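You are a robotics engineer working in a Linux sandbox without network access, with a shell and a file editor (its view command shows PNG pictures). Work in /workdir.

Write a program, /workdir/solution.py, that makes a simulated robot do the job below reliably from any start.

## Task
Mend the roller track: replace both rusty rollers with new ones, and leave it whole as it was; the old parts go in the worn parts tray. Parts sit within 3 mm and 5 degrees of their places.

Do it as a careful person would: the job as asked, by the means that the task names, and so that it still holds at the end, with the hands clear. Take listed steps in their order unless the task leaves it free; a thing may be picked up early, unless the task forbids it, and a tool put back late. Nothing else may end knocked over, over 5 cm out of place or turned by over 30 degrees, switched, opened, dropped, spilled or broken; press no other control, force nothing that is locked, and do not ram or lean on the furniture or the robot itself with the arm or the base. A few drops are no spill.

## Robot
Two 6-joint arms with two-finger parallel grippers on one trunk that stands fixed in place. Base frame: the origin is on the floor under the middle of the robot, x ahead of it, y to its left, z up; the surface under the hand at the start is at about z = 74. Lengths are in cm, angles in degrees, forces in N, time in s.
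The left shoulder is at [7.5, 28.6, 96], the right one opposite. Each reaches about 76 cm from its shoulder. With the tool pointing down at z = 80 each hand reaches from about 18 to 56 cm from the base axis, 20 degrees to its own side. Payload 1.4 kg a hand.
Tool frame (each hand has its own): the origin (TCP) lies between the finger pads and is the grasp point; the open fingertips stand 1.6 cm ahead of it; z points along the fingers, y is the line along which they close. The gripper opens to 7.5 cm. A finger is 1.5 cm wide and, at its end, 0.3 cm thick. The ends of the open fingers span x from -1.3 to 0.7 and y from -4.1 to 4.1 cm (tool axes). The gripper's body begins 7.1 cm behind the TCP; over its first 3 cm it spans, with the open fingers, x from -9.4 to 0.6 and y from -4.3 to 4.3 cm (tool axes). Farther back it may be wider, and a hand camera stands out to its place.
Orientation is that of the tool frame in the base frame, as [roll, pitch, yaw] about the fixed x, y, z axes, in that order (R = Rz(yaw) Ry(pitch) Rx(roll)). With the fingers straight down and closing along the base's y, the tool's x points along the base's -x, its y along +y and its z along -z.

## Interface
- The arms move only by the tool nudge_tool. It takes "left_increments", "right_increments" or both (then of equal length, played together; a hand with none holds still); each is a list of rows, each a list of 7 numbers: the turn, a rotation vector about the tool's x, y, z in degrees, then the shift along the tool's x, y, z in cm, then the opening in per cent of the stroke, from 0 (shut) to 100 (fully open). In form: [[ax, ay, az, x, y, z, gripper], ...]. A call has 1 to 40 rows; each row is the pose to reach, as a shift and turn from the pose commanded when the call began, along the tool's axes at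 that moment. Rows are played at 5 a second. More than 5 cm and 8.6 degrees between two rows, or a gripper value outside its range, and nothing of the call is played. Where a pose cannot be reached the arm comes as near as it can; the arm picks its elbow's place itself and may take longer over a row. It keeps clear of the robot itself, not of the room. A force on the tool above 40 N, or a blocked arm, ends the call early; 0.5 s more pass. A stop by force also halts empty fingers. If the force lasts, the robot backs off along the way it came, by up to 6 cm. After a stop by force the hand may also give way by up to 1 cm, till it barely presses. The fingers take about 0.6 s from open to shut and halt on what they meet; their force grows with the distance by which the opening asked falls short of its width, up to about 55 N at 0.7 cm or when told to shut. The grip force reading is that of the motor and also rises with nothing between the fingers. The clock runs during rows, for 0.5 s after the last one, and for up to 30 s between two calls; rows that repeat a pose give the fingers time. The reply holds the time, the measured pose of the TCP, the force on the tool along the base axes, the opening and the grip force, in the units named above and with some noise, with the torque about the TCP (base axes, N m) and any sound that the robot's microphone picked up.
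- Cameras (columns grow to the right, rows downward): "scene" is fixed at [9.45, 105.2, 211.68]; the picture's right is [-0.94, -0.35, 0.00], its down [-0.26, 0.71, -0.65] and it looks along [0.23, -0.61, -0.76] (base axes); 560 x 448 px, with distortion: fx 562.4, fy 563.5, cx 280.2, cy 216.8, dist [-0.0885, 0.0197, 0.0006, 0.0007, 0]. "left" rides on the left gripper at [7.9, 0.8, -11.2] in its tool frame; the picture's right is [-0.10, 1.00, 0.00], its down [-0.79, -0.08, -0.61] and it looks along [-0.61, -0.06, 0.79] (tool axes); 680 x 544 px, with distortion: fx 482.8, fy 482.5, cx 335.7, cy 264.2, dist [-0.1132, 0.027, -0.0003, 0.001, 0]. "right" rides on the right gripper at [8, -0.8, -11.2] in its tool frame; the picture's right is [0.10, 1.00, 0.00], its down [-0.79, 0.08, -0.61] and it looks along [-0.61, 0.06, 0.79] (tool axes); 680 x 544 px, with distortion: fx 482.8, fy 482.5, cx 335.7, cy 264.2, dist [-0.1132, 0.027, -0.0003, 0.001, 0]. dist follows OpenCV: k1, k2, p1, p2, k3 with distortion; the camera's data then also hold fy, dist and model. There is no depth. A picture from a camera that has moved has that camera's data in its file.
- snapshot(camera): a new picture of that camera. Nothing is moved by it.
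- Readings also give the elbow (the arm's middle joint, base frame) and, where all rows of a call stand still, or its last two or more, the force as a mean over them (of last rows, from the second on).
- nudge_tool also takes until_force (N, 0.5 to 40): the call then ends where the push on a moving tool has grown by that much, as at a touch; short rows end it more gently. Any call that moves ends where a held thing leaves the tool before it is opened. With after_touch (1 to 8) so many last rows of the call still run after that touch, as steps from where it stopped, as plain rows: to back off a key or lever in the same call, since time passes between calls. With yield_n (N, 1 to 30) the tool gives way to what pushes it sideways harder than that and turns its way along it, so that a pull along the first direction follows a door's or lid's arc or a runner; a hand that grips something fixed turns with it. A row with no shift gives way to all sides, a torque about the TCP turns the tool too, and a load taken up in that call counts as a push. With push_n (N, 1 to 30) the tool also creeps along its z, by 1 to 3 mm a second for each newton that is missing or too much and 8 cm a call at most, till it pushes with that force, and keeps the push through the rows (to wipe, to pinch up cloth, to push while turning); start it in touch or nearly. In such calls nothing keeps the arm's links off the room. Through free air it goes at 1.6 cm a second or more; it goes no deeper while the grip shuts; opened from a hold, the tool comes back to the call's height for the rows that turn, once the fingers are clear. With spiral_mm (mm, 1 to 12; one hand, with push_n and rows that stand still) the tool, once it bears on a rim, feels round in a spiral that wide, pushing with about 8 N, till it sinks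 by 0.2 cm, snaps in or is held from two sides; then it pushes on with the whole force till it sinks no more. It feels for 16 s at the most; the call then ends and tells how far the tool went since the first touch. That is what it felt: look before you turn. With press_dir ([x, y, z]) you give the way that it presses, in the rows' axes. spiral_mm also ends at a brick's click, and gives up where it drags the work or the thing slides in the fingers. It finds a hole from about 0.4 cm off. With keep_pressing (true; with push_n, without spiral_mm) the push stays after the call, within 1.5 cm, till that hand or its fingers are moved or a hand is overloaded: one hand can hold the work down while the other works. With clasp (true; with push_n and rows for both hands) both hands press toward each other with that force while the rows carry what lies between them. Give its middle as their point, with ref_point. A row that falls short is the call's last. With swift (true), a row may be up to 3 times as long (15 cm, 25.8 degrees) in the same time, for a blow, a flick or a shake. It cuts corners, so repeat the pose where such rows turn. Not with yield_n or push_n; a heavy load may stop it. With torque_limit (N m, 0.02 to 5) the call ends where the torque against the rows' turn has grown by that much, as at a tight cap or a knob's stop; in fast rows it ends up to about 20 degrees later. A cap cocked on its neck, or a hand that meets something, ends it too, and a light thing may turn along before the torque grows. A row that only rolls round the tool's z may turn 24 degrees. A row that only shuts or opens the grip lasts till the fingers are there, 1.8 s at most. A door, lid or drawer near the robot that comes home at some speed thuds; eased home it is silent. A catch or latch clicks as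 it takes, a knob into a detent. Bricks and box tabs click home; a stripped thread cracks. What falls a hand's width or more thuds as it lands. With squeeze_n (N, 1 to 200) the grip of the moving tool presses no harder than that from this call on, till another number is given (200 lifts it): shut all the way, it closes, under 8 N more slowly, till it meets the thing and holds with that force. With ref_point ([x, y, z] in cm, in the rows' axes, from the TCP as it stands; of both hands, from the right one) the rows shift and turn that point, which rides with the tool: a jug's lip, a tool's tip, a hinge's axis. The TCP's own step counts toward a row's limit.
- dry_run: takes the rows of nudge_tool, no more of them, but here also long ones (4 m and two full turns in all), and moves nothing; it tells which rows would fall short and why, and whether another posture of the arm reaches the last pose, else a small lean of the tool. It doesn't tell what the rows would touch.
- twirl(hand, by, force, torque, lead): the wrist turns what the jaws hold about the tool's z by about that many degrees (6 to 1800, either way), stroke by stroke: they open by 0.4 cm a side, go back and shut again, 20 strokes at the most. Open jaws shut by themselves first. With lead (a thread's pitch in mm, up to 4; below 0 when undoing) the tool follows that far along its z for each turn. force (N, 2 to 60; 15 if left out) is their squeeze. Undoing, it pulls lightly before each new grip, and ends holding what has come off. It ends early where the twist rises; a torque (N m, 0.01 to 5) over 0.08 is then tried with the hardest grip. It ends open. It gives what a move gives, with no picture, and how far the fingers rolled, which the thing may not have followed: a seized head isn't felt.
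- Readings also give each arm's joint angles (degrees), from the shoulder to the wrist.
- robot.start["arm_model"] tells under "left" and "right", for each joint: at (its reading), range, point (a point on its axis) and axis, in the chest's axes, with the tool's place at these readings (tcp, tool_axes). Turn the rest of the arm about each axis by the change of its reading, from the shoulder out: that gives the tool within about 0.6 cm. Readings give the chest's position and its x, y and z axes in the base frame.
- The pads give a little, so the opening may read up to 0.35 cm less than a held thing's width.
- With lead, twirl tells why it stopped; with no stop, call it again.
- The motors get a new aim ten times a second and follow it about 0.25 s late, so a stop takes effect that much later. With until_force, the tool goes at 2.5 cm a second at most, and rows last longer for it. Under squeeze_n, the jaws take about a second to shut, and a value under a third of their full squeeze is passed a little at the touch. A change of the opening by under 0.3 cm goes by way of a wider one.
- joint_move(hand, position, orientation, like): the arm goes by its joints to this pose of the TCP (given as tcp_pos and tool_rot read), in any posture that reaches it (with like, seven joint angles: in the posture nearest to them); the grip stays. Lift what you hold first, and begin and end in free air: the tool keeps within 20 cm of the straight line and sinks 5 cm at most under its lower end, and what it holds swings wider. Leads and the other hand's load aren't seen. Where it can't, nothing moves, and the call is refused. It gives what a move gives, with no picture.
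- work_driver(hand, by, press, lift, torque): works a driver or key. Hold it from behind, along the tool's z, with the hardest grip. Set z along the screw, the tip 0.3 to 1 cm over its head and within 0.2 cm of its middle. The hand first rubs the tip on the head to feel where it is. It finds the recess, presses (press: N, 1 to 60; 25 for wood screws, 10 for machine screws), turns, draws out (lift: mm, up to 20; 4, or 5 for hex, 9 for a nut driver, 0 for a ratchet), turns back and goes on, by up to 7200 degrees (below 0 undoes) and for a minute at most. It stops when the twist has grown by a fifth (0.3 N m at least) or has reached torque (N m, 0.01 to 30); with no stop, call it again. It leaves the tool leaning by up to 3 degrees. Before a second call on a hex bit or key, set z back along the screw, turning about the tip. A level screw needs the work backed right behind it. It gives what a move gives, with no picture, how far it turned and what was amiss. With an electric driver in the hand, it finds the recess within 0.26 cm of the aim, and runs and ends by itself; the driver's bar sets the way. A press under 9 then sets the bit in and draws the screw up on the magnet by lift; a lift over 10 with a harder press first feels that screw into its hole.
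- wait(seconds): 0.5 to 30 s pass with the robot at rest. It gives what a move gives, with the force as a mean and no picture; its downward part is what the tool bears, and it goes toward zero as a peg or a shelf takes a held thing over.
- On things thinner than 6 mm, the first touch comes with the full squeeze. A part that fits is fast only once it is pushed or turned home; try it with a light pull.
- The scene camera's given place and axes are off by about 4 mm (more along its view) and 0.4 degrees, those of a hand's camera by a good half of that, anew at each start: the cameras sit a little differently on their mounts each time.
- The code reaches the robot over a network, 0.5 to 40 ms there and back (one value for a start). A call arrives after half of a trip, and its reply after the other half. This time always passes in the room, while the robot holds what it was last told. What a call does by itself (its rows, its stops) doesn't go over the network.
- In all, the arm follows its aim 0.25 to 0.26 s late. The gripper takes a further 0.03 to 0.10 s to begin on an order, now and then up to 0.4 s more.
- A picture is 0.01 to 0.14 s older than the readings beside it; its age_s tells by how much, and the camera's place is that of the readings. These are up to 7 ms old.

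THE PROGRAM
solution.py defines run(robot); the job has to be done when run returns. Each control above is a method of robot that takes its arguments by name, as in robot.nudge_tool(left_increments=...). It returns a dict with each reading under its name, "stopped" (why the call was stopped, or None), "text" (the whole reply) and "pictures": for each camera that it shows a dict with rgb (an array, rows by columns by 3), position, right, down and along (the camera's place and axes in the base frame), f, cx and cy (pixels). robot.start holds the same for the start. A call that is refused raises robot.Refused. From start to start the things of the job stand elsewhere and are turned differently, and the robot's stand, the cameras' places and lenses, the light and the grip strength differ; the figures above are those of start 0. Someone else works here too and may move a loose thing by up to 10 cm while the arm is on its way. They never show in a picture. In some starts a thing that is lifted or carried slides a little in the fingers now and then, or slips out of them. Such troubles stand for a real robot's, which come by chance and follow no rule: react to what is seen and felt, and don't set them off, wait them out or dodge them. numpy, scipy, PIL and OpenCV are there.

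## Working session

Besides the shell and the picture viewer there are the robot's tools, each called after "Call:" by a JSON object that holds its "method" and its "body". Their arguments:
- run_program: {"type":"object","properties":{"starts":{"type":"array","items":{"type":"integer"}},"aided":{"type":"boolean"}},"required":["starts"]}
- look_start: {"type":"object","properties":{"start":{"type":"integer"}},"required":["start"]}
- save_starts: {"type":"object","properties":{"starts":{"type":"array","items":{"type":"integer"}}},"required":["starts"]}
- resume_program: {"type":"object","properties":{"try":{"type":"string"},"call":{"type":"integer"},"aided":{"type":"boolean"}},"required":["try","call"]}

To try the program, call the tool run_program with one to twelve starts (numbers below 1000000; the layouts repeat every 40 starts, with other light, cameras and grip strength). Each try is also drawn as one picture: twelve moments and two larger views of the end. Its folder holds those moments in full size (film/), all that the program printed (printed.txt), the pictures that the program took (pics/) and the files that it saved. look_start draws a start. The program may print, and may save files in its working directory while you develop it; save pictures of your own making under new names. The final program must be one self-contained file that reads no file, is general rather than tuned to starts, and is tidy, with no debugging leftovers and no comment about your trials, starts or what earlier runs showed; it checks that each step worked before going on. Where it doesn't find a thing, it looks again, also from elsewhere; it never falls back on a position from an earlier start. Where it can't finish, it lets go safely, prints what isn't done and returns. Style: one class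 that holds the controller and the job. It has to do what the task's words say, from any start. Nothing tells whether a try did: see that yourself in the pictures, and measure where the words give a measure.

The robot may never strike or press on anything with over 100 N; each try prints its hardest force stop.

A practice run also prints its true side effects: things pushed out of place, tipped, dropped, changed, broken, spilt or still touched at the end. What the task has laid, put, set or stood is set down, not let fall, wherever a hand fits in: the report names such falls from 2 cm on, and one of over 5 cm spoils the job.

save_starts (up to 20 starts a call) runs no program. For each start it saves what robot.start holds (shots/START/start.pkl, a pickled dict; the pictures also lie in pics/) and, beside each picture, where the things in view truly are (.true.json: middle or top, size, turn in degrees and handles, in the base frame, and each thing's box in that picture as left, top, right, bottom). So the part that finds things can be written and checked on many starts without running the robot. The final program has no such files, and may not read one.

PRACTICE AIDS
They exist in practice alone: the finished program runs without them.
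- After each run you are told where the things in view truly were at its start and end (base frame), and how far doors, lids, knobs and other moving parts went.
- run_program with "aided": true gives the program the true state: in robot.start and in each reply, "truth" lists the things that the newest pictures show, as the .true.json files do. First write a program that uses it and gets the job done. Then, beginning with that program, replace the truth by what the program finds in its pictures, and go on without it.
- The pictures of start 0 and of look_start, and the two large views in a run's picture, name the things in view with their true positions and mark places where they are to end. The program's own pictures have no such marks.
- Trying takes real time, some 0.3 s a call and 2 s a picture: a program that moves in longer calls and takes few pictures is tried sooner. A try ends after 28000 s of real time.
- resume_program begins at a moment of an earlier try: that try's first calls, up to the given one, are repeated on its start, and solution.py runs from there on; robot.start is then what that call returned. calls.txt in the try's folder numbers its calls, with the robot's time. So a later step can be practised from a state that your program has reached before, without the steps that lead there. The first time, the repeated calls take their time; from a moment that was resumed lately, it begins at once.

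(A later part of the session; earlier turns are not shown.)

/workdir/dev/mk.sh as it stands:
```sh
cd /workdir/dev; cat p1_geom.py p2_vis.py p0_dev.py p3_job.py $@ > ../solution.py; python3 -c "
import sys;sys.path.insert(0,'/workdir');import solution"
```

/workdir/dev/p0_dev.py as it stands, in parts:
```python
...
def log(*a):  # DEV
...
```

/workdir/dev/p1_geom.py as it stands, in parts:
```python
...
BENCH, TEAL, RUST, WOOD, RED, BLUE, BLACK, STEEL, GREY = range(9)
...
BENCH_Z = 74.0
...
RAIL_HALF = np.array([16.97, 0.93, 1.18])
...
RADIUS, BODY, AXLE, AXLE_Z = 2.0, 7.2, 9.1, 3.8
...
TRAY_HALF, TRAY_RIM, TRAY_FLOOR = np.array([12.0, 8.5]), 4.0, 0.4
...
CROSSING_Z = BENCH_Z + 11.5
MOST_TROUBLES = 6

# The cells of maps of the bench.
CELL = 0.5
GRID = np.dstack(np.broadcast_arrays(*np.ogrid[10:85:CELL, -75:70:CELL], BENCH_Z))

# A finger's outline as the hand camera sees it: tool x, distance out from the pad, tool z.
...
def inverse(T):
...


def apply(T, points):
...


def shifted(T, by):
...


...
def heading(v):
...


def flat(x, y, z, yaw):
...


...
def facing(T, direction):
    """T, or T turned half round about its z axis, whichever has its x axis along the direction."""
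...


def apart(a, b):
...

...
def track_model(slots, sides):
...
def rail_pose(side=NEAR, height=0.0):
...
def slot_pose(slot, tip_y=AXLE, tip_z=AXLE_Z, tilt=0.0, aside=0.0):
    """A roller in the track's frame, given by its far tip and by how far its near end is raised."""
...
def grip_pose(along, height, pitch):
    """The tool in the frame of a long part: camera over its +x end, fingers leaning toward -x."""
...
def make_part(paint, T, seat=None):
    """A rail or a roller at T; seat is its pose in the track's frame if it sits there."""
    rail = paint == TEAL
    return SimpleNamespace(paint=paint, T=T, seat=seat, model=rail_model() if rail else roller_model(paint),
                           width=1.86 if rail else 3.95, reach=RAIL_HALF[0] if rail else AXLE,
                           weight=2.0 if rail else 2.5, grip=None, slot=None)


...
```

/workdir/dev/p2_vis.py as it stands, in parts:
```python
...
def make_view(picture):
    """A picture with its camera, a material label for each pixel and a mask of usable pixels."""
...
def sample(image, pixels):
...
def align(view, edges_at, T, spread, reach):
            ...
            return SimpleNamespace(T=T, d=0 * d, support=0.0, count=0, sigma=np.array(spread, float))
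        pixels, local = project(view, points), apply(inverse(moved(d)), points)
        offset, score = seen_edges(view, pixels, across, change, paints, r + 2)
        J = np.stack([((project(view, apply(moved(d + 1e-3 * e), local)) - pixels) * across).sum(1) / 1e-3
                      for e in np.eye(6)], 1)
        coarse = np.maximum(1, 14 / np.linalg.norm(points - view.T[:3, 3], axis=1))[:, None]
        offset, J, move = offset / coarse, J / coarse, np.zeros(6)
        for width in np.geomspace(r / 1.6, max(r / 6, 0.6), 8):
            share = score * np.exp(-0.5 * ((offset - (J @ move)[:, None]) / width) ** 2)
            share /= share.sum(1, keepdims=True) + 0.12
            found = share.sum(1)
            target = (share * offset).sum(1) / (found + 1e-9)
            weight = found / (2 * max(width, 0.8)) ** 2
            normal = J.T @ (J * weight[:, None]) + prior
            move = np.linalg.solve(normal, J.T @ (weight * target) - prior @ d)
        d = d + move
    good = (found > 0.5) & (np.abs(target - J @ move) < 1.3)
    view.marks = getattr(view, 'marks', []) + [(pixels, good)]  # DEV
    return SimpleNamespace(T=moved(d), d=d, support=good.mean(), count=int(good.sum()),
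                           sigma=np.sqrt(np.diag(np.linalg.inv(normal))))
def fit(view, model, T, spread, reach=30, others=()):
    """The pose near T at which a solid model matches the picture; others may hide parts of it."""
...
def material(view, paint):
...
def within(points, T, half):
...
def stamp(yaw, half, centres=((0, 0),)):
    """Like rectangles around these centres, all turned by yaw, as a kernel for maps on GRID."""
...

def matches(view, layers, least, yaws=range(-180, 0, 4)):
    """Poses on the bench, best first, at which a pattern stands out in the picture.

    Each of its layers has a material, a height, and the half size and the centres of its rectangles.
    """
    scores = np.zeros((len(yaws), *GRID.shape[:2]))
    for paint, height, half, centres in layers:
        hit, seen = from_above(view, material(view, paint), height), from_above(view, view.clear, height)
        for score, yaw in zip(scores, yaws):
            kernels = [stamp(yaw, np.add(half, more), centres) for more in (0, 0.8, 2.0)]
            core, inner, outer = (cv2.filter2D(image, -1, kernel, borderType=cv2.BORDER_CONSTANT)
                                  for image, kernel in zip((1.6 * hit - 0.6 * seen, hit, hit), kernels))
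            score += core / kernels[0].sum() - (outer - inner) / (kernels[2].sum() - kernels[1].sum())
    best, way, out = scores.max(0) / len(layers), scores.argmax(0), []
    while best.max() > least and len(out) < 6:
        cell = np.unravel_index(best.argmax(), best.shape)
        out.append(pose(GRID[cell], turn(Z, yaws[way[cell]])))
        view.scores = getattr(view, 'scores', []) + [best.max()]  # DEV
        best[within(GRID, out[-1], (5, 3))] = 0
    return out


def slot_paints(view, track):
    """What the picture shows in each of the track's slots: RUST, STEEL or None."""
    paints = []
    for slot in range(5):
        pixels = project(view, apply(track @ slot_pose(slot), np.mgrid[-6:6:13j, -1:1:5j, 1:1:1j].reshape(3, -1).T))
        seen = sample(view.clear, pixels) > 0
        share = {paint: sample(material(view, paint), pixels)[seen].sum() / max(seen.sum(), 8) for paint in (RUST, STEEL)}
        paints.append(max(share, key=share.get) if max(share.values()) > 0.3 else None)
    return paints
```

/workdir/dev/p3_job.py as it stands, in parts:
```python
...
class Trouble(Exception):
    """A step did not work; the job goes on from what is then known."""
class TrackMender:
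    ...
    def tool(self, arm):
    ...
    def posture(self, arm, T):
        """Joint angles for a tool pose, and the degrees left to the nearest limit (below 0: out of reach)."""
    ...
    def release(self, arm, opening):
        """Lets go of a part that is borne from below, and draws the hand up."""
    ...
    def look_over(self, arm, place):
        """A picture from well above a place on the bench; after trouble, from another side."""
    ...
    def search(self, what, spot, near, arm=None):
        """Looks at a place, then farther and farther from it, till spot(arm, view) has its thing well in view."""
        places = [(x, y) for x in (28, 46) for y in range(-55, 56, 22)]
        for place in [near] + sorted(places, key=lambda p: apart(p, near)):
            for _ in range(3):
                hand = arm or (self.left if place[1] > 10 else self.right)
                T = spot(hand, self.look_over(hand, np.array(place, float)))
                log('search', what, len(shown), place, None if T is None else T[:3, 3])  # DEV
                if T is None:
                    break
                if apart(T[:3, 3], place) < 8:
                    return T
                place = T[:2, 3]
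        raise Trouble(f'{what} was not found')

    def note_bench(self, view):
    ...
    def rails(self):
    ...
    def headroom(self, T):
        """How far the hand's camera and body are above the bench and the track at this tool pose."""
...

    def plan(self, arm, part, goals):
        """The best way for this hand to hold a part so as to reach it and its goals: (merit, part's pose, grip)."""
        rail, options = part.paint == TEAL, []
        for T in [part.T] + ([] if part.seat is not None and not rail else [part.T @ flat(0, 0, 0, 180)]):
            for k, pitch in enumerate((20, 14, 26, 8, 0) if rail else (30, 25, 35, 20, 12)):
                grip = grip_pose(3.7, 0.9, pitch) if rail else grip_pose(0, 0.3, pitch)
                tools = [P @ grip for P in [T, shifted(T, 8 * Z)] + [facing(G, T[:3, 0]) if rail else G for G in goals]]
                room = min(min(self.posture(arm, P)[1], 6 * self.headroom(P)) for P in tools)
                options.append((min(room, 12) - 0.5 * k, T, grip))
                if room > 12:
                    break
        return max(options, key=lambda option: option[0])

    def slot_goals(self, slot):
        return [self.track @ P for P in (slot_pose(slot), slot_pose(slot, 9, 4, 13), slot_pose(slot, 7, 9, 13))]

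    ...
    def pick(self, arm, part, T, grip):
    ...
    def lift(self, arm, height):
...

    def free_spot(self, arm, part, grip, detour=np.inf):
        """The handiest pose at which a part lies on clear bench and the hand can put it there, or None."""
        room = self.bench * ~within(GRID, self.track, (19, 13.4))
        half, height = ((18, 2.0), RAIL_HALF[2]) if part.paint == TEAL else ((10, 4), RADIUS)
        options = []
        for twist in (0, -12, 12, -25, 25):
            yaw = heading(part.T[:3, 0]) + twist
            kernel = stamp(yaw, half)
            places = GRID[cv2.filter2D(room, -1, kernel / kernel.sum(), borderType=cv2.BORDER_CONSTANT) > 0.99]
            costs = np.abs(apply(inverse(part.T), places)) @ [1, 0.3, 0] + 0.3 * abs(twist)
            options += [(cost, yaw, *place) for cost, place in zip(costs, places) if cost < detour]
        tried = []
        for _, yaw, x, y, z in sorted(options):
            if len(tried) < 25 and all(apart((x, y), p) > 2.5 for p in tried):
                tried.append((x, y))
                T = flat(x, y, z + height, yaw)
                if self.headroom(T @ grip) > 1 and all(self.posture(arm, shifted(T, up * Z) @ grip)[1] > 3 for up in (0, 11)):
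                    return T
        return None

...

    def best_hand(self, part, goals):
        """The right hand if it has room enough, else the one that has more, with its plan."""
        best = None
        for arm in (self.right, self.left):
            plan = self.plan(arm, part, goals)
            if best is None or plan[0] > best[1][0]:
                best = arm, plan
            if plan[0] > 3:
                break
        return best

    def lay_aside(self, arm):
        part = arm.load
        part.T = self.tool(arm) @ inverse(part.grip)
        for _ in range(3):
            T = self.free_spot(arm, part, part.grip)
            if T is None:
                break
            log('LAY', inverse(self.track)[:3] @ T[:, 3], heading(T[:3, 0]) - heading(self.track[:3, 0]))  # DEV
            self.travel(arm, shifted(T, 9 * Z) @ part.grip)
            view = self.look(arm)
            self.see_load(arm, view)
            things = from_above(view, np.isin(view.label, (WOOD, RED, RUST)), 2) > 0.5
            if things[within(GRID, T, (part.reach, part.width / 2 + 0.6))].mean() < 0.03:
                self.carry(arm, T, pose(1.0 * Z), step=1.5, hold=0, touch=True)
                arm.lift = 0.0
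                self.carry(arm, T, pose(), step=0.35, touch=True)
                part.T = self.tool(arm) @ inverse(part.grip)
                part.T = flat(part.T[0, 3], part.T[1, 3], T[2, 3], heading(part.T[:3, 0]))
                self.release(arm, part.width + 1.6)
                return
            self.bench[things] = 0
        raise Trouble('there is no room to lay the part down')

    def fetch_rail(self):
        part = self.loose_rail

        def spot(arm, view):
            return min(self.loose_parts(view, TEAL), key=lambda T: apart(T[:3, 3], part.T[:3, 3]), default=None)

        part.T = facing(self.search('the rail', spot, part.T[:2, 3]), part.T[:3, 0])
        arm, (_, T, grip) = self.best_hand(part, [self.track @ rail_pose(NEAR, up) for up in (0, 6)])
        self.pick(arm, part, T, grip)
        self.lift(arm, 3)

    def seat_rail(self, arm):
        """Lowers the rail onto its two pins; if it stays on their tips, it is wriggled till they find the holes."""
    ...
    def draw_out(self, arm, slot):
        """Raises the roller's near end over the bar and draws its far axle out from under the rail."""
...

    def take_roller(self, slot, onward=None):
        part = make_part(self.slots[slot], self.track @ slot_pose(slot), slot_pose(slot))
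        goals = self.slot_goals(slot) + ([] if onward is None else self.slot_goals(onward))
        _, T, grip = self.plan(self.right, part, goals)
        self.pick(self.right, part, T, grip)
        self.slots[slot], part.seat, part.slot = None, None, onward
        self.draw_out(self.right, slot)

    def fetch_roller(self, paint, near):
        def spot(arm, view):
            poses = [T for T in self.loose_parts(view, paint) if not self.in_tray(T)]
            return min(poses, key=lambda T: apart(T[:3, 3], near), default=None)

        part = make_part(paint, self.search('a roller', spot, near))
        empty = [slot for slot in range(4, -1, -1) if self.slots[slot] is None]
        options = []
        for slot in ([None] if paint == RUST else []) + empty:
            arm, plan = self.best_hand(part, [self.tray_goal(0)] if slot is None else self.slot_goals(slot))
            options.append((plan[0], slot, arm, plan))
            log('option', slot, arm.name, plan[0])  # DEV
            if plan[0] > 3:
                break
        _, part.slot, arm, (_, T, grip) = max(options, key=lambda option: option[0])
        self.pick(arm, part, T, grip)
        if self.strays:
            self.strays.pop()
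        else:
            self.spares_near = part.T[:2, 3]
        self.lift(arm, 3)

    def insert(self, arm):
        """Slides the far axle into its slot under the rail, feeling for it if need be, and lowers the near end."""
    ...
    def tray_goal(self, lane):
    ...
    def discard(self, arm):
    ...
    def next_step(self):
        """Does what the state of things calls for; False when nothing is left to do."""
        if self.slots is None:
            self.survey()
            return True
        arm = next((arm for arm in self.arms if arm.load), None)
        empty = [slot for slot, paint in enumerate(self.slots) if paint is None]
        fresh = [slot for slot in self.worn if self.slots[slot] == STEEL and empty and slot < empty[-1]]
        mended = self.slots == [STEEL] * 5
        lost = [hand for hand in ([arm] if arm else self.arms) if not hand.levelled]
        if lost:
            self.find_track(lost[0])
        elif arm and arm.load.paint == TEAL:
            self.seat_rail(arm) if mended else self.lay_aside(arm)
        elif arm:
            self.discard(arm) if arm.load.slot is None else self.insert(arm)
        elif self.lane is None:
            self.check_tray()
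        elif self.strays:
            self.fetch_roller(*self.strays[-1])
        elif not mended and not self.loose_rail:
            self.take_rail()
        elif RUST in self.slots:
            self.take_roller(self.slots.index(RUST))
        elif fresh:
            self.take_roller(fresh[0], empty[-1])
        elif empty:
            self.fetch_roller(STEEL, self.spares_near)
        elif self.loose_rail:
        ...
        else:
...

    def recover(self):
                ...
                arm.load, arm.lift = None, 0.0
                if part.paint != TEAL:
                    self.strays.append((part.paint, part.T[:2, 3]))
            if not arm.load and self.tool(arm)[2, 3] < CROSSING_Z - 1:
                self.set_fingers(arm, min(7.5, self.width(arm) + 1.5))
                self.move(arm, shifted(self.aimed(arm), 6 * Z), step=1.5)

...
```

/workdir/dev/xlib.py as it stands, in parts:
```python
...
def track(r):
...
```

```bash
cd /workdir/dev; cat > ed.py <<'E'
class Ed:
    def __init__(e,f): e.f=f;e.s=open(f).read()
    def sub(e,a,b,new):
        assert e.s.count(a)==1,(a,e.s.count(a))
        i=e.s.index(a);j=e.s.index(b,i+1);e.s=e.s[:i]+new+e.s[j:]
    def rep(e,a,b):
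        assert e.s.count(a)==1,(a,e.s.count(a));e.s=e.s.replace(a,b)
    def save(e): open(e.f,'w').write(e.s)
E
python3 - <<'E'
from ed import Ed
e=Ed('p3_job.py')
e.sub("    def free_spot(","    def best_hand(",'''    def map_bench(self):
        """Notes the clear bench that the scene camera shows, once its picture is lined up with the track."""
        view = make_view(self.robot.snapshot(camera='scene')['pictures']['scene'])
        found = fit(view, track_model(self.slots, self.rails()), self.track, [2, 2, 0.4, 0.4, 0.4, 3], 22)
        log('  scene', found.d, 'sup %.2f %d' % (found.support, found.count))  # DEV
        if found.support > 0.3:
            view.T = self.track @ inverse(found.T) @ view.T
            self.note_bench(view)

    def free_spot(self, arm, part, grip, most=np.inf):
        """The handiest pose, if it costs no more than most, at which the hand can lay a part on clear bench.

        The rail is to lie near its seat, a roller where it cannot roll to the bench's edge and the right hand reaches it.
        """
        rail = part.paint == TEAL
        room = self.bench * ~within(GRID, self.track, (18.5, 11.9))
        if self.tray is not None:
            room *= ~within(GRID, self.tray, TRAY_HALF + 1.5)
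        if self.loose_rail not in (None, part):
            room *= ~within(GRID, self.loose_rail.T, RAIL_HALF[:2] + 0.5)
        wish = self.track @ rail_pose() if rail else flat(34, 5, BENCH_Z, 0)
        detour = np.abs(apply(inverse(wish), GRID)) @ [0.6, 0.3, 0] + 0.3 * np.maximum(GRID[..., 1] - wish[1, 3], 0)
        for hand in (arm, arm if rail else self.right):
            detour[np.linalg.norm(GRID[..., :2] - hand.points[0, :2], axis=2) > (55 if rail else 62)] = np.inf
        options = []
        for twist in range(-90, 90, 10):
            yaw = heading(wish[:3, 0]) + twist
            footprint, around = (share(room, stamp(yaw, half)) for half in (
                ((17.8, 1.9), (9, 4)) if rail else ((9.8, 3.8), (9, 7))))
            cost = np.where(footprint > 0.99, detour + 0.1 * abs(twist) + 40 * (1 - around), np.inf)
            options += [(cost[i, j], yaw, *GRID[i, j]) for i, j in np.argwhere(cost < most)]
        tried = []
        for _, yaw, x, y, z in sorted(options):
            if len(tried) < 30 and all(apart((x, y), p) + 0.1 * abs(yaw - p[2]) > 2.5 for p in tried):
                tried.append((x, y, yaw))
                for T in (flat(x, y, z + (RAIL_HALF[2] if rail else RADIUS), yaw + half) for half in (0, 180)):
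                    if self.room(arm, [shifted(T, up * Z) @ grip for up in (0, 10)]) > 4 and (
                            rail or arm is self.right or self.plan(self.right, make_part(part.paint, T), [])[0] > 3):
                        log('  spot', _, T[:3, 3], heading(T[:3, 0]), inverse(self.track)[:2] @ T[:, 3])  # DEV
                        return T
        return None

    def find_spot(self, arm, part, grip):
        """Looks around the track till a good place to lay the part is known; at last any place will do."""
        self.map_bench()
        places = ((0, -16), (0, 16), (-22, -12), (22, -16)) if part.paint == TEAL else ((-22, -16), (-24, 0), (0, -18))
        for k, (x, y) in enumerate(places):
            if self.free_spot(arm, part, grip, 14 + 4 * k) is not None:
                break
            self.look_over(arm, apply(self.track, (x, y, 0)))
        return self.free_spot(arm, part, grip) is not None

    def take_rail(self):
        part = make_part(TEAL, self.track @ rail_pose(), rail_pose())
        arm, (_, part.T, grip) = self.best_hand(part, [])
        if not self.find_spot(arm, part, grip):
            raise Trouble('there is no room to lay the rail down')
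        self.pick(arm, part, part.T, grip)
        self.loose_rail, part.seat = part, None
        self.lift(arm, 4)

''')
e.rep("        part.T = self.tool(arm) @ inverse(part.grip)\n        for _ in range(3):\n            T = self.free_spot","        for _ in range(3):\n            T = self.free_spot")
e.rep("""                self.release(arm, part.width + 1.6)
                return
""","""                if part.paint != TEAL:
                    self.strays.append((part.paint, part.T[:2, 3]))
                self.release(arm, part.width + 1.4)
                return
""")
e.sub("    def plan(self","    def slot_goals(",'''    def room(self, arm, tools):
        """How much the hand has to spare at the tightest of these tool poses, in degrees of a joint."""
        return min(min(self.posture(arm, T)[1], 6 * self.headroom(T)) for T in tools)

    def plan(self, arm, part, goals):
        """The best way for this hand to hold a part so as to reach it and its goals: (merit, part's pose, grip)."""
        rail, options = part.paint == TEAL, []
        for T in [part.T] + ([] if part.seat is not None and not rail else [part.T @ flat(0, 0, 0, 180)]):
            for k, grip in enumerate(RAIL_GRIPS if rail else ROLLER_GRIPS):
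                stops = [T, shifted(T, 8 * Z)] + [facing(G, T[:3, 0]) if rail else G for G in goals]
                room = self.room(arm, [P @ grip_pose(*grip) for P in stops])
                options.append((min(room, 12) - 0.7 * k, T, grip_pose(*grip)))
                if room > 12:
                    break
        return max(options, key=lambda option: option[0])

''')
e.sub("        empty = [slot for slot in range(4, -1, -1)","        self.pick(arm, part, T, grip)\n        if self.strays:",'''        part.slot = max(k for k in range(5) if self.slots[k] is None) if paint == STEEL else None
        arm, (room, T, grip) = self.best_hand(part, self.slot_goals(part.slot) if paint == STEEL else [self.tray_goal(0)])
        log('option', part.slot, arm.name, room)  # DEV
        if room < 3:
            arm, (room, T, grip) = self.left, self.plan(self.left, part, [])
            part.handed = True
            if room < 0 or not self.find_spot(arm, part, grip):
                raise Trouble('a roller is out of reach')
''')
e.sub("    def take_roller(","    def fetch_roller(",'''    def take_roller(self, slot):
        part = make_part(self.slots[slot], self.track @ slot_pose(slot), slot_pose(slot))
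        _, T, grip = self.plan(self.right, part, self.slot_goals(slot))
        self.pick(self.right, part, T, grip)
        self.slots[slot] = part.seat = None
        self.draw_out(self.right, slot)

''')
e.rep("""        empty = [slot for slot, paint in enumerate(self.slots) if paint is None]
        fresh = [slot for slot in self.worn if self.slots[slot] == STEEL and empty and slot < empty[-1]]
""","")
e.rep("""        elif fresh:
            self.take_roller(fresh[0], empty[-1])
        elif empty:
""","""        elif None in self.slots:
""")
e.rep("""        elif arm and arm.load.paint == TEAL:
            self.seat_rail(arm) if mended else self.lay_aside(arm)
        elif arm:
            self.discard(arm) if arm.load.slot is None else self.insert(arm)
""","""        elif arm and (arm.load.handed or arm.load.paint == TEAL and not mended):
            self.lay_aside(arm)
        elif arm:
            {TEAL: self.seat_rail, RUST: self.discard, STEEL: self.insert}[arm.load.paint](arm)
""")
e.save()
e=Ed('p1_geom.py')
e.rep("grip=None, slot=None)","grip=None, slot=None, handed=False)")
e.rep("MOST_TROUBLES = 6\n","""MOST_TROUBLES = 6

# Ways to hold a part, the best first: the TCP's place along and above the part's middle, and the fingers' lean.
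RAIL_GRIPS = [(3.7, 0.9, lean) for lean in (20, 14, 26, 8, 0)]
ROLLER_GRIPS = [(0, 0.3, lean) for lean in (30, 25, 35, 20, 12)] + [(2, 0.3, 35)]
""")
e.save()
e=Ed('p2_vis.py')
e.rep("def matches(",'''def share(image, kernel):
    """For each cell, the image's mean under the kernel."""
    return cv2.filter2D(image, -1, kernel / kernel.sum(), borderType=cv2.BORDER_CONSTANT)


def matches(''')
e.rep("""        share = {paint: sample(material(view, paint), pixels)[seen].sum() / max(seen.sum(), 8) for paint in (RUST, STEEL)}
        paints.append(max(share, key=share.get) if max(share.values()) > 0.3 else None)""","""        part = {paint: sample(material(view, paint), pixels)[seen].sum() / max(seen.sum(), 8) for paint in (RUST, STEEL)}
        paints.append(max(part, key=part.get) if max(part.values()) > 0.3 else None)""")
e.s=e.s.replace("share = score * np.exp","belief = score * np.exp").replace("share /= share.sum(1","belief /= belief.sum(1").replace("found = share.sum(1)","found = belief.sum(1)").replace("target = (share * offset)","target = (belief * offset)")
e.save()
E
sed -i 's/if self.loose_rail not in (None, part):/if self.loose_rail and not rail:/' p3_job.py; sh mk.sh
```

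```text
(no output)
```

Call:
{"method": "run_program", "body": {"starts": [1,3]}}

```text
start 1: the program ran to its end; ended at 301 s after 169 calls; force stops 0; side effects: none; picture: runs/008_start1/film.png
truly, at the start (base frame, cm): track frame middle [37.3, 2.5, 77.0], turned -104.0 degrees; track roller middle [40.6, 15.3, 77.8], turned -104.0 degrees; track roller middle [33.5, 39.3, 76.8], turned 12.0 degrees; track roller middle [37.3, 2.5, 77.8], turned -104.0 degrees; track roller middle [40.0, 40.7, 76.8], turned 12.0 degrees; track roller middle [34.1, -10.3, 77.8], turned -104.0 degrees; guide rail middle [28.8, 4.7, 79.8], turned -104.0 degrees; guide rail middle [45.9, 0.3, 79.8], turned -104.0 degrees; rusty roller middle [39.0, 8.9, 77.8], turned -104.0 degrees; rusty roller middle [35.7, -3.9, 77.8], turned -104.0 degrees; worn parts tray top [37.8, -34.0, 74.4], turned -82.0 degrees; worn parts tray middle [37.8, -34.0, 76.0], turned -82.0 degrees; roller rest middle [43.3, 41.5, 75.6], turned 12.0 degrees
truly, at the end (base frame, cm): track frame middle [37.3, 2.5, 77.0], turned -104.0 degrees; track roller middle [40.6, 15.3, 77.8], turned -104.0 degrees; track roller middle [38.9, 9.0, 77.8], turned -104.0 degrees; track roller middle [37.4, 2.5, 77.8], turned -104.0 degrees; track roller middle [35.8, -3.9, 77.8], turned -104.0 degrees; track roller middle [34.1, -10.3, 77.8], turned -104.0 degrees; guide rail middle [28.8, 4.7, 79.8], turned -104.0 degrees; guide rail middle [45.9, 0.3, 79.8], turned -104.0 degrees; rusty roller middle [38.3, -37.9, 76.4], turned -82.0 degrees; rusty roller middle [37.2, -31.1, 76.4], turned -82.0 degrees; worn parts tray top [37.8, -34.0, 74.4], turned -82.0 degrees; worn parts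 tray middle [37.8, -34.0, 76.0], turned -82.0 degrees; roller rest middle [42.8, 41.4, 75.6], turned 13.0 degrees
The track is mended and the rusty rollers are in the tray.
END 300.7 57 0

start 3: the program ran to its end; ended at 280 s after 161 calls; force stops 0; side effects: none; picture: runs/008_start3/film.png
truly, at the start (base frame, cm): track frame middle [50.5, -14.8, 77.0], turned -95.0 degrees; track roller middle [51.7, -1.7, 77.8], turned -95.0 degrees; track roller middle [46.0, 25.2, 76.8], turned -14.0 degrees; track roller middle [50.5, -14.8, 77.8], turned -95.0 degrees; track roller middle [52.4, 23.6, 76.8], turned -14.0 degrees; track roller middle [49.3, -28.0, 77.8], turned -95.0 degrees; guide rail middle [41.7, -14.0, 79.8], turned -95.0 degrees; guide rail middle [59.3, -15.6, 79.8], turned -95.0 degrees; rusty roller middle [51.1, -8.3, 77.8], turned -95.0 degrees; rusty roller middle [49.9, -21.4, 77.8], turned -95.0 degrees; worn parts tray top [50.0, -47.6, 74.4], turned -115.0 degrees; worn parts tray middle [50.0, -47.6, 76.0], turned -115.0 degrees; roller rest middle [55.7, 22.8, 75.6], turned -14.0 degrees
truly, at the end (base frame, cm): track frame middle [50.5, -14.8, 77.0], turned -95.0 degrees; track roller middle [51.7, -1.7, 77.8], turned -95.0 degrees; track roller middle [49.9, -21.4, 77.8], turned -95.0 degrees; track roller middle [50.5, -14.9, 77.8], turned -95.0 degrees; track roller middle [51.1, -8.2, 77.8], turned -95.0 degrees; track roller middle [49.3, -28.0, 77.8], turned -95.0 degrees; guide rail middle [41.7, -14.0, 79.9], turned -95.0 degrees; guide rail middle [59.3, -15.6, 79.8], turned -95.0 degrees; rusty roller middle [48.4, -51.1, 76.4], turned -115.0 degrees; rusty roller middle [51.3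, -44.9, 76.4], turned -115.0 degrees; worn parts tray top [50.0, -47.6, 74.4], turned -115.0 degrees; worn parts tray middle [50.0, -47.6, 76.0], turned -115.0 degrees; roller rest middle [55.1, 22.9, 75.6], turned -14.0 degrees
The track is mended and the rusty rollers are in the tray.
END 279.7 48 0
```

```bash
cd /workdir/runs; grep -v "^  move\|^  track\|^  part\|^  tray" 008_start3/dev.txt | cut -c1-150; grep -A400 "PICK right 1" 008_start3/dev.txt | tail -32 | grep "move" | cut -c1-200
```

```text
search the track 1 (42, -6) [ 50.63 -15.35  74.  ]
search the track 2 [ 50.63 -15.35] [ 50.86 -15.34  74.  ]
slots [7, 2, 7, 2, 7]
search the track 3 [ 50.86 -15.34] [ 50.86 -15.34  74.  ]
search the tray 4 (42, -40) [ 51.84 -48.66  73.58]
search the tray 5 [ 51.84 -48.66] [ 50.29 -48.09  74.08]
rust in tray 0.0 0
  scene [-0.82 -0.28 -0.68  0.1   0.25  1.53] sup 0.73 957
  spot 2.4447349016111666 [ 35.   -13.5   75.18] -97.09482167022453 [  0.13 -15.97]
  spot 2.4447349016111666 [ 35.   -13.5   75.18] -97.09482167022453 [  0.13 -15.97]
PICK right 1 [ 42.1  -14.25  79.8 ] -97.09482167022453 [3.7 0.  0.9] -20.0
  spot 2.4447349016111666 [ 35.   -13.5   75.18] -97.09482167022453 [  0.13 -15.97]
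LAY [  0.13 -15.97   1.18] 0.0
  load 8 [3.64 0.01 0.74] -19.9 sup 0.72 54 [0.08 0.02 0.07 0.92 0.27 0.07]
PICK right 2 [51.68 -8.79 77.8 ] 172.90517832977548 [0.  0.  0.3] -29.999999999999996
  load 11 [0.03 0.01 0.02] -29.8 sup 0.65 64 [0.04 0.01 0.02 0.01 0.12 0.09]
search the tray 12 [ 50.89 -48.18] [ 50.98 -48.6   73.74]
rust in tray 55.25 1
PICK right 2 [ 50.04 -21.89  77.8 ] 172.90517832977548 [0.  0.  0.3] -29.999999999999996
  load 15 [-0.06  0.    0.26] -30.0 sup 0.66 64 [0.04 0.01 0.02 0.01 0.13 0.09]
search the tray 16 [ 50.22 -48.25] [ 50.44 -48.91  73.82]
rust in tray 113.25 2
search a roller 17 [40. 28.] [46.31 24.14 76.52]
option 3 right -63.292095619834214
  scene [-0.51 -0.51 -0.28  0.21  0.03  1.28] sup 0.40 468
  spot 8.650325870513916 [39. 11. 76.] 180.0 [-24.68 -15.02]
  spot 8.650325870513916 [39. 11. 76.] 180.0 [-24.68 -15.02]
PICK left 7 [46.31 24.14 76.52] -106.01139878708457 [0.  0.  0.3] -29.999999999999996
  spot 8.650325870513916 [39. 11. 76.] 180.0 [-24.68 -15.02]
LAY [-24.68 -15.02   2.  ] 277.0948216702245
  load 20 [-0.11 -0.02  0.12] -30.0 sup 0.96 94 [0.03 0.01 0.01 0.01 0.1  0.08]
search a roller 21 [38.37 11.11] [38.06 10.75 75.64]
option 3 right 12.0
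PICK right 7 [38.06 10.75 75.64] 179.6544016665634 [0.  0.  0.3] -29.999999999999996
  load 24 [0.09 0.01 0.3 ] -30.2 sup 0.92 76 [0.03 0.01 0.02 0.01 0.12 0.08]
  load 25 [0.11 0.01 0.32] -30.2 sup 0.94 87 [0.03 0.01 0.02 0.01 0.11 0.08]
  tips [ -0.06   6.63   4.47  -0.02 -11.09   8.6 ]
  tips [ 0.06  7.87  3.38  0.04 -9.71  8.11]
  load 26 [0.11 0.01 0.32] -30.2 sup 0.95 88 [0.03 0.01 0.02 0.01 0.11 0.08]
  tips [-0.06  8.45  3.88 -0.09 -9.25  8.11]
  load 27 [0.12 0.01 0.32] -30.1 sup 0.93 84 [0.05 0.01 0.02 0.01 0.13 0.08]
  tips [ 0.02  9.15  3.79 -0.01 -9.05  3.82]
  sits [-0.09 -0.03 -0.05 -0.09 -0.08 -0.  ]
search a roller 29 [46.47 25.26] [52.88 22.51 76.19]
option 1 left -13.111619774777633
  scene [-0.71 -0.33 -0.55 -0.05  0.24  1.58] sup 0.37 493
  spot 8.053866958618164 [39. 11. 76.] 180.0 [-24.68 -15.02]
  spot 8.053866958618164 [39. 11. 76.] 180.0 [-24.68 -15.02]
PICK left 7 [52.88 22.51 76.19] -104.84791419380628 [0.  0.  0.3] -29.999999999999996
  spot 8.053866958618164 [39. 11. 76.] 180.0 [-24.68 -15.02]
LAY [-24.68 -15.02   2.  ] 277.0948216702245
  load 32 [-0.   -0.01  0.34] -30.0 sup 0.97 94 [0.03 0.01 0.02 0.01 0.1  0.08]
search a roller 33 [38.55 11.12] [38.17 10.63 75.6 ]
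option 1 right 12.0
PICK right 7 [38.17 10.63 75.6 ] 179.5198849068814 [0.  0.  0.3] -29.999999999999996
  load 36 [0.04 0.01 0.23] -30.2 sup 0.95 79 [0.03 0.01 0.02 0.01 0.11 0.08]
  load 37 [0.07 0.01 0.24] -30.2 sup 0.90 84 [0.03 0.01 0.02 0.01 0.11 0.08]
  tips [  0.24   6.69   4.66   0.23 -11.06   8.66]
  tips [ 0.19  8.94  3.83  0.11 -8.78  7.98]
  load 38 [0.06 0.01 0.24] -30.1 sup 0.90 84 [0.03 0.01 0.02 0.01 0.11 0.08]
  tips [-0.    8.78  3.81 -0.03 -8.94  7.96]
  load 39 [0.07 0.01 0.24] -30.2 sup 0.94 84 [0.05 0.01 0.02 0.01 0.12 0.08]
  tips [ 0.03  9.1   3.83  0.   -9.1   3.8 ]
  sits [ 0.02 -0.02 -0.03  0.02 -0.07  0.05]
search the rail 41 [ 34.92 -13.35] [ 34.69 -14.    74.9 ]
PICK right 1 [ 34.69 -14.    74.9 ] -97.1122141740791 [3.7 0.  0.9] -20.0
  load 44 [3.77 0.   0.84] -20.1 sup 0.77 56 [0.08 0.02 0.06 0.92 0.25 0.07]
  load 45 [3.74 0.   0.81] -20.2 sup 0.74 55 [0.08 0.02 0.06 0.92 0.25 0.07]
  holes [0.11 0.2  3.13 0.11 0.15 3.06]
  holes [-0.03 -0.04  1.09 -0.03 -0.03  1.01]
  holes [ 0.02 -0.1   0.32  0.02 -0.13  0.31]
  holes [ 0.02 -0.1   0.32  0.02 -0.13  0.31]
  load 46 [3.73 0.   0.8 ] -20.2 sup 0.82 60 [0.07 0.02 0.06 0.92 0.24 0.07]
  holes [-0.02 -0.04  0.06 -0.02 -0.06  0.09]
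  sits [-0.03  0.04  0.11 -0.03  0.02  0.07]
search the track 48 [ 50.86 -15.34] [ 50.86 -15.34  74.  ]
  sits [ 0.06 -0.01 -0.02  0.06  0.1   0.11]
  sits [ 0.02 -0.06 -0.08  0.02 -0.04 -0.02]
  sits [ 0.01  0.01 -0.07  0.01  0.01 -0.01]
  sits [-0.03 -0.02 -0.04 -0.03 -0.   -0.01]
  sits [ 0.03  0.03 -0.04  0.03  0.01  0.  ]
  sits [-0.17  0.03 -0.05 -0.17  0.05 -0.14]
  sits [-0.    0.03 -0.   -0.    0.06 -0.04]
  move r t 266.0 at [ 41.51 -17.96  80.92] off [-0.12 -0.   -0.19  0.01 -0.16 -0.07] lag [-0.07  0.13 -0.72  0.79 -0.05 -0.14] F [1.0, -0.8, -0.5] w 1.84
  move r t 267.3 at [ 41.56 -17.93  80.6 ] off [-0.08  0.03 -0.01 -0.1  -0.24 -0.11] lag [-0.16  0.3  -0.51  0.5  -0.2  -0.26] F [-1.1, -0.4, 2.6] w 1.84
  move r t 270.4 at [ 41.47 -17.85  86.77] off [-0.19  0.08  0.09 -0.15  0.14 -0.07] lag [-0.25  0.28 -0.18 -0.17 -0.14 -0.32] F [0.5, -0.5, -1.3] w 3.85
  move r t 274.2 at [ 40.64 -18.75  97.37] off [-0.04 -0.08 -0.08  0.05  0.35  0.16] lag [ 0.17 -0.17  0.04 -0.19  0.21  0.31] F [0.4, -0.4, -0.7] w 3.85
  move r t 279.7 at [ 25.8  -41.9   99.93] off [-0.2   0.1  -0.07 -0.41 -0.03 -0.2 ] lag [-0.14  0.7  -0.85  0.38 -0.34 -0.34] F [0.5, -0.9, -0.3] w 3.85
```

View /workdir/runs/008_start3/film.png

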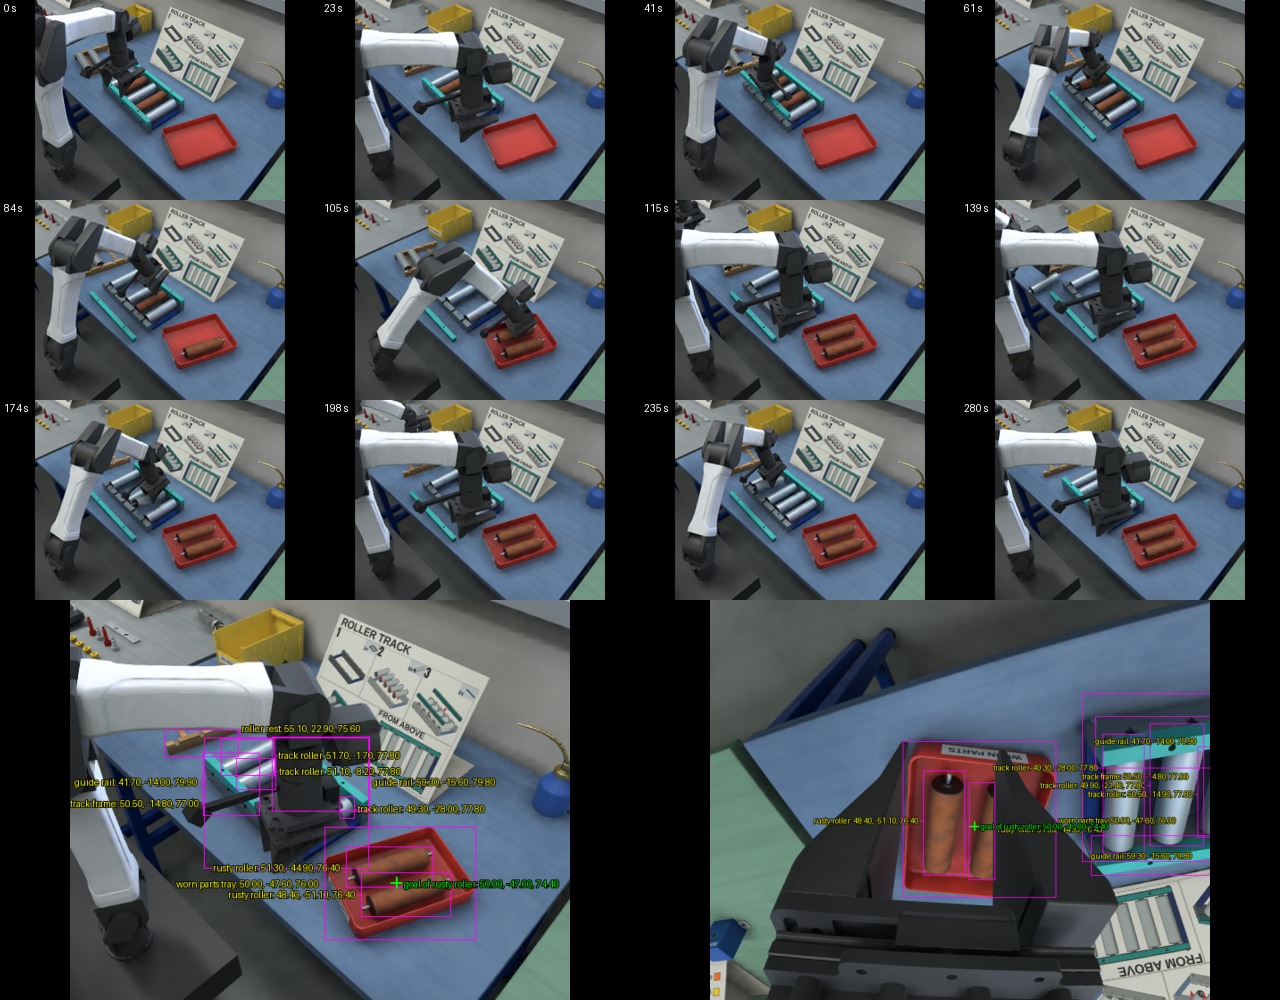

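```bash
cd /workdir/runs; grep -v "^  move\|^  track\|^  part\|^  tray\|^  load" 008_start1/dev.txt | cut -c1-120 | sed -n 1,100p
```

```text
search the track 1 (42, -6) [37.27  3.13 74.  ]
search the track 2 [37.27  3.13] [37.1   3.55 74.  ]
slots [7, 2, 7, 2, 7]
search the track 3 [37.1   3.55] [37.1   3.55 74.  ]
search the tray 4 (42, -40) [ 38.01 -35.11  73.69]
rust in tray 0.0 0
  scene [ 2.14  0.88  0.05  0.06  0.56 -1.38] sup 0.28 364
  spot 11.138309381703495 [54.   -5.   75.18] -103.12128958527894 [ 4.49 18.4 ]
  spot 11.138309381703495 [54.   -5.   75.18] -103.12128958527894 [ 4.49 18.4 ]
PICK right 1 [28.5   5.55 79.8 ] -103.12128958527894 [3.7 0.  0.9] -20.0
  spot 11.138309381703495 [54.   -5.   75.18] -103.12128958527894 [ 4.49 18.4 ]
LAY [ 4.49 18.4   1.18] 0.0
PICK right 2 [38.6   9.97 77.8 ] 166.87871041472107 [0.  0.  0.3] -29.999999999999996
search the tray 11 [ 37.75 -34.76] [ 38.02 -34.58  73.22]
rust in tray 58.0 1
PICK right 2 [35.6  -2.88 77.8 ] 166.87871041472107 [0.  0.  0.3] -29.999999999999996
search the tray 15 [ 38.44 -34.43] [ 38.   -34.84  73.54]
rust in tray 114.5 2
search a roller 16 [40. 28.] [38.89 41.2  76.57]
search a roller 17 [38.89 41.2 ] [39.01 40.97 76.62]
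option 3 left 12.0
PICK left 7 [39.01 40.97 76.62] -76.2726278065811 [0.  0.  0.3] -29.999999999999996
  tips [ -0.27   6.52   4.45  -0.26 -11.2    8.62]
  tips [-0.16  8.01  3.63 -0.15 -9.62  8.17]
  tips [-0.01  7.87  3.7  -0.14 -9.78  8.15]
  tips [ -0.26   6.54   4.61  -0.18 -11.2    8.66]
  tips [-0.08  8.76  3.95 -0.08 -8.96  8.13]
  tips [ 0.03  8.66  3.91 -0.01 -9.07  8.05]
  tips [-0.01  9.17  3.79 -0.02 -9.03  3.79]
  sits [-0.1  -0.02 -0.04 -0.1   0.01 -0.  ]
search a roller 28 [39.34 41.5 ] None
search a roller 29 (46, 33) None
search a roller 30 (28, 33) [32.31 40.15 76.36]
search a roller 31 [32.31 40.15] None
search a roller 32 (46, 55) None
search a roller 33 (28, 55) [30.89 39.06 79.97]
search a roller 34 [30.89 39.06] [32.44 39.51 76.67]
option 1 left 12.0
PICK left 7 [32.44 39.51 76.67] -76.45879248659912 [0.  0.  0.3] -29.999999999999996
  tips [  0.19   6.2    4.52   0.06 -11.53   8.6 ]
  tips [ 0.03  7.92  3.64 -0.06 -9.65  8.37]
  tips [-0.01  7.88  3.69 -0.17 -9.73  8.28]
  tips [ -0.05   6.53   4.62  -0.04 -11.21   8.68]
  tips [-0.11  7.92  3.54 -0.14 -9.67  8.21]
  tips [-0.01  7.88  3.68 -0.12 -9.72  8.33]
  tips [ -0.12   6.58   4.71  -0.09 -11.16   8.79]
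  tips [-0.12  8.66  3.87 -0.03 -9.08  7.96]
  tips [ 0.01  8.61  3.83  0.03 -9.12  7.92]
  tips [ 0.    9.01  3.78 -0.01 -9.19  3.9 ]
  sits [ 0.03 -0.   -0.05  0.03 -0.01  0.02]
search the rail 48 [53.67 -5.32] [53.68 -5.04 74.84]
PICK right 1 [53.68 -5.04 74.84] -102.68071583940961 [3.7 0.  0.9] -20.0
  holes [-0.27  0.08  3.36 -0.27  0.09  3.24]
  holes [-0.37 -0.05  1.73 -0.37  0.04  1.55]
  holes [-0.37 -0.03  1.62 -0.37  0.05  1.34]
  holes [-0.93  0.36  1.95 -0.94  0.14  1.36]
  holes [-0.2   0.14  3.45 -0.2   0.14  3.27]
  holes [ 0.01 -0.03  0.9   0.01 -0.06  0.85]
  holes [ 0.12 -0.17  0.19  0.12 -0.14  0.28]
  holes [ 0.12 -0.17  0.19  0.12 -0.14  0.28]
  holes [ 0.09 -0.03 -0.01  0.09 -0.04  0.02]
  sits [ 0.13  0.01 -0.01  0.13 -0.05 -0.03]
search the track 57 [37.1   3.55] [37.1   3.55 74.  ]
  sits [-0.   -0.13 -0.1  -0.01  0.03  0.04]
  sits [ 0.1  -0.05 -0.06  0.1   0.01  0.04]
  sits [ 0.01 -0.11 -0.14  0.01 -0.   -0.01]
  sits [-0.02 -0.05 -0.04 -0.02  0.02  0.06]
  sits [ 0.06 -0.03 -0.07  0.06 -0.    0.01]
  sits [-0.01 -0.   -0.05 -0.01 -0.03 -0.09]
  sits [ 0.01  0.06 -0.05  0.01  0.01 -0.03]
```

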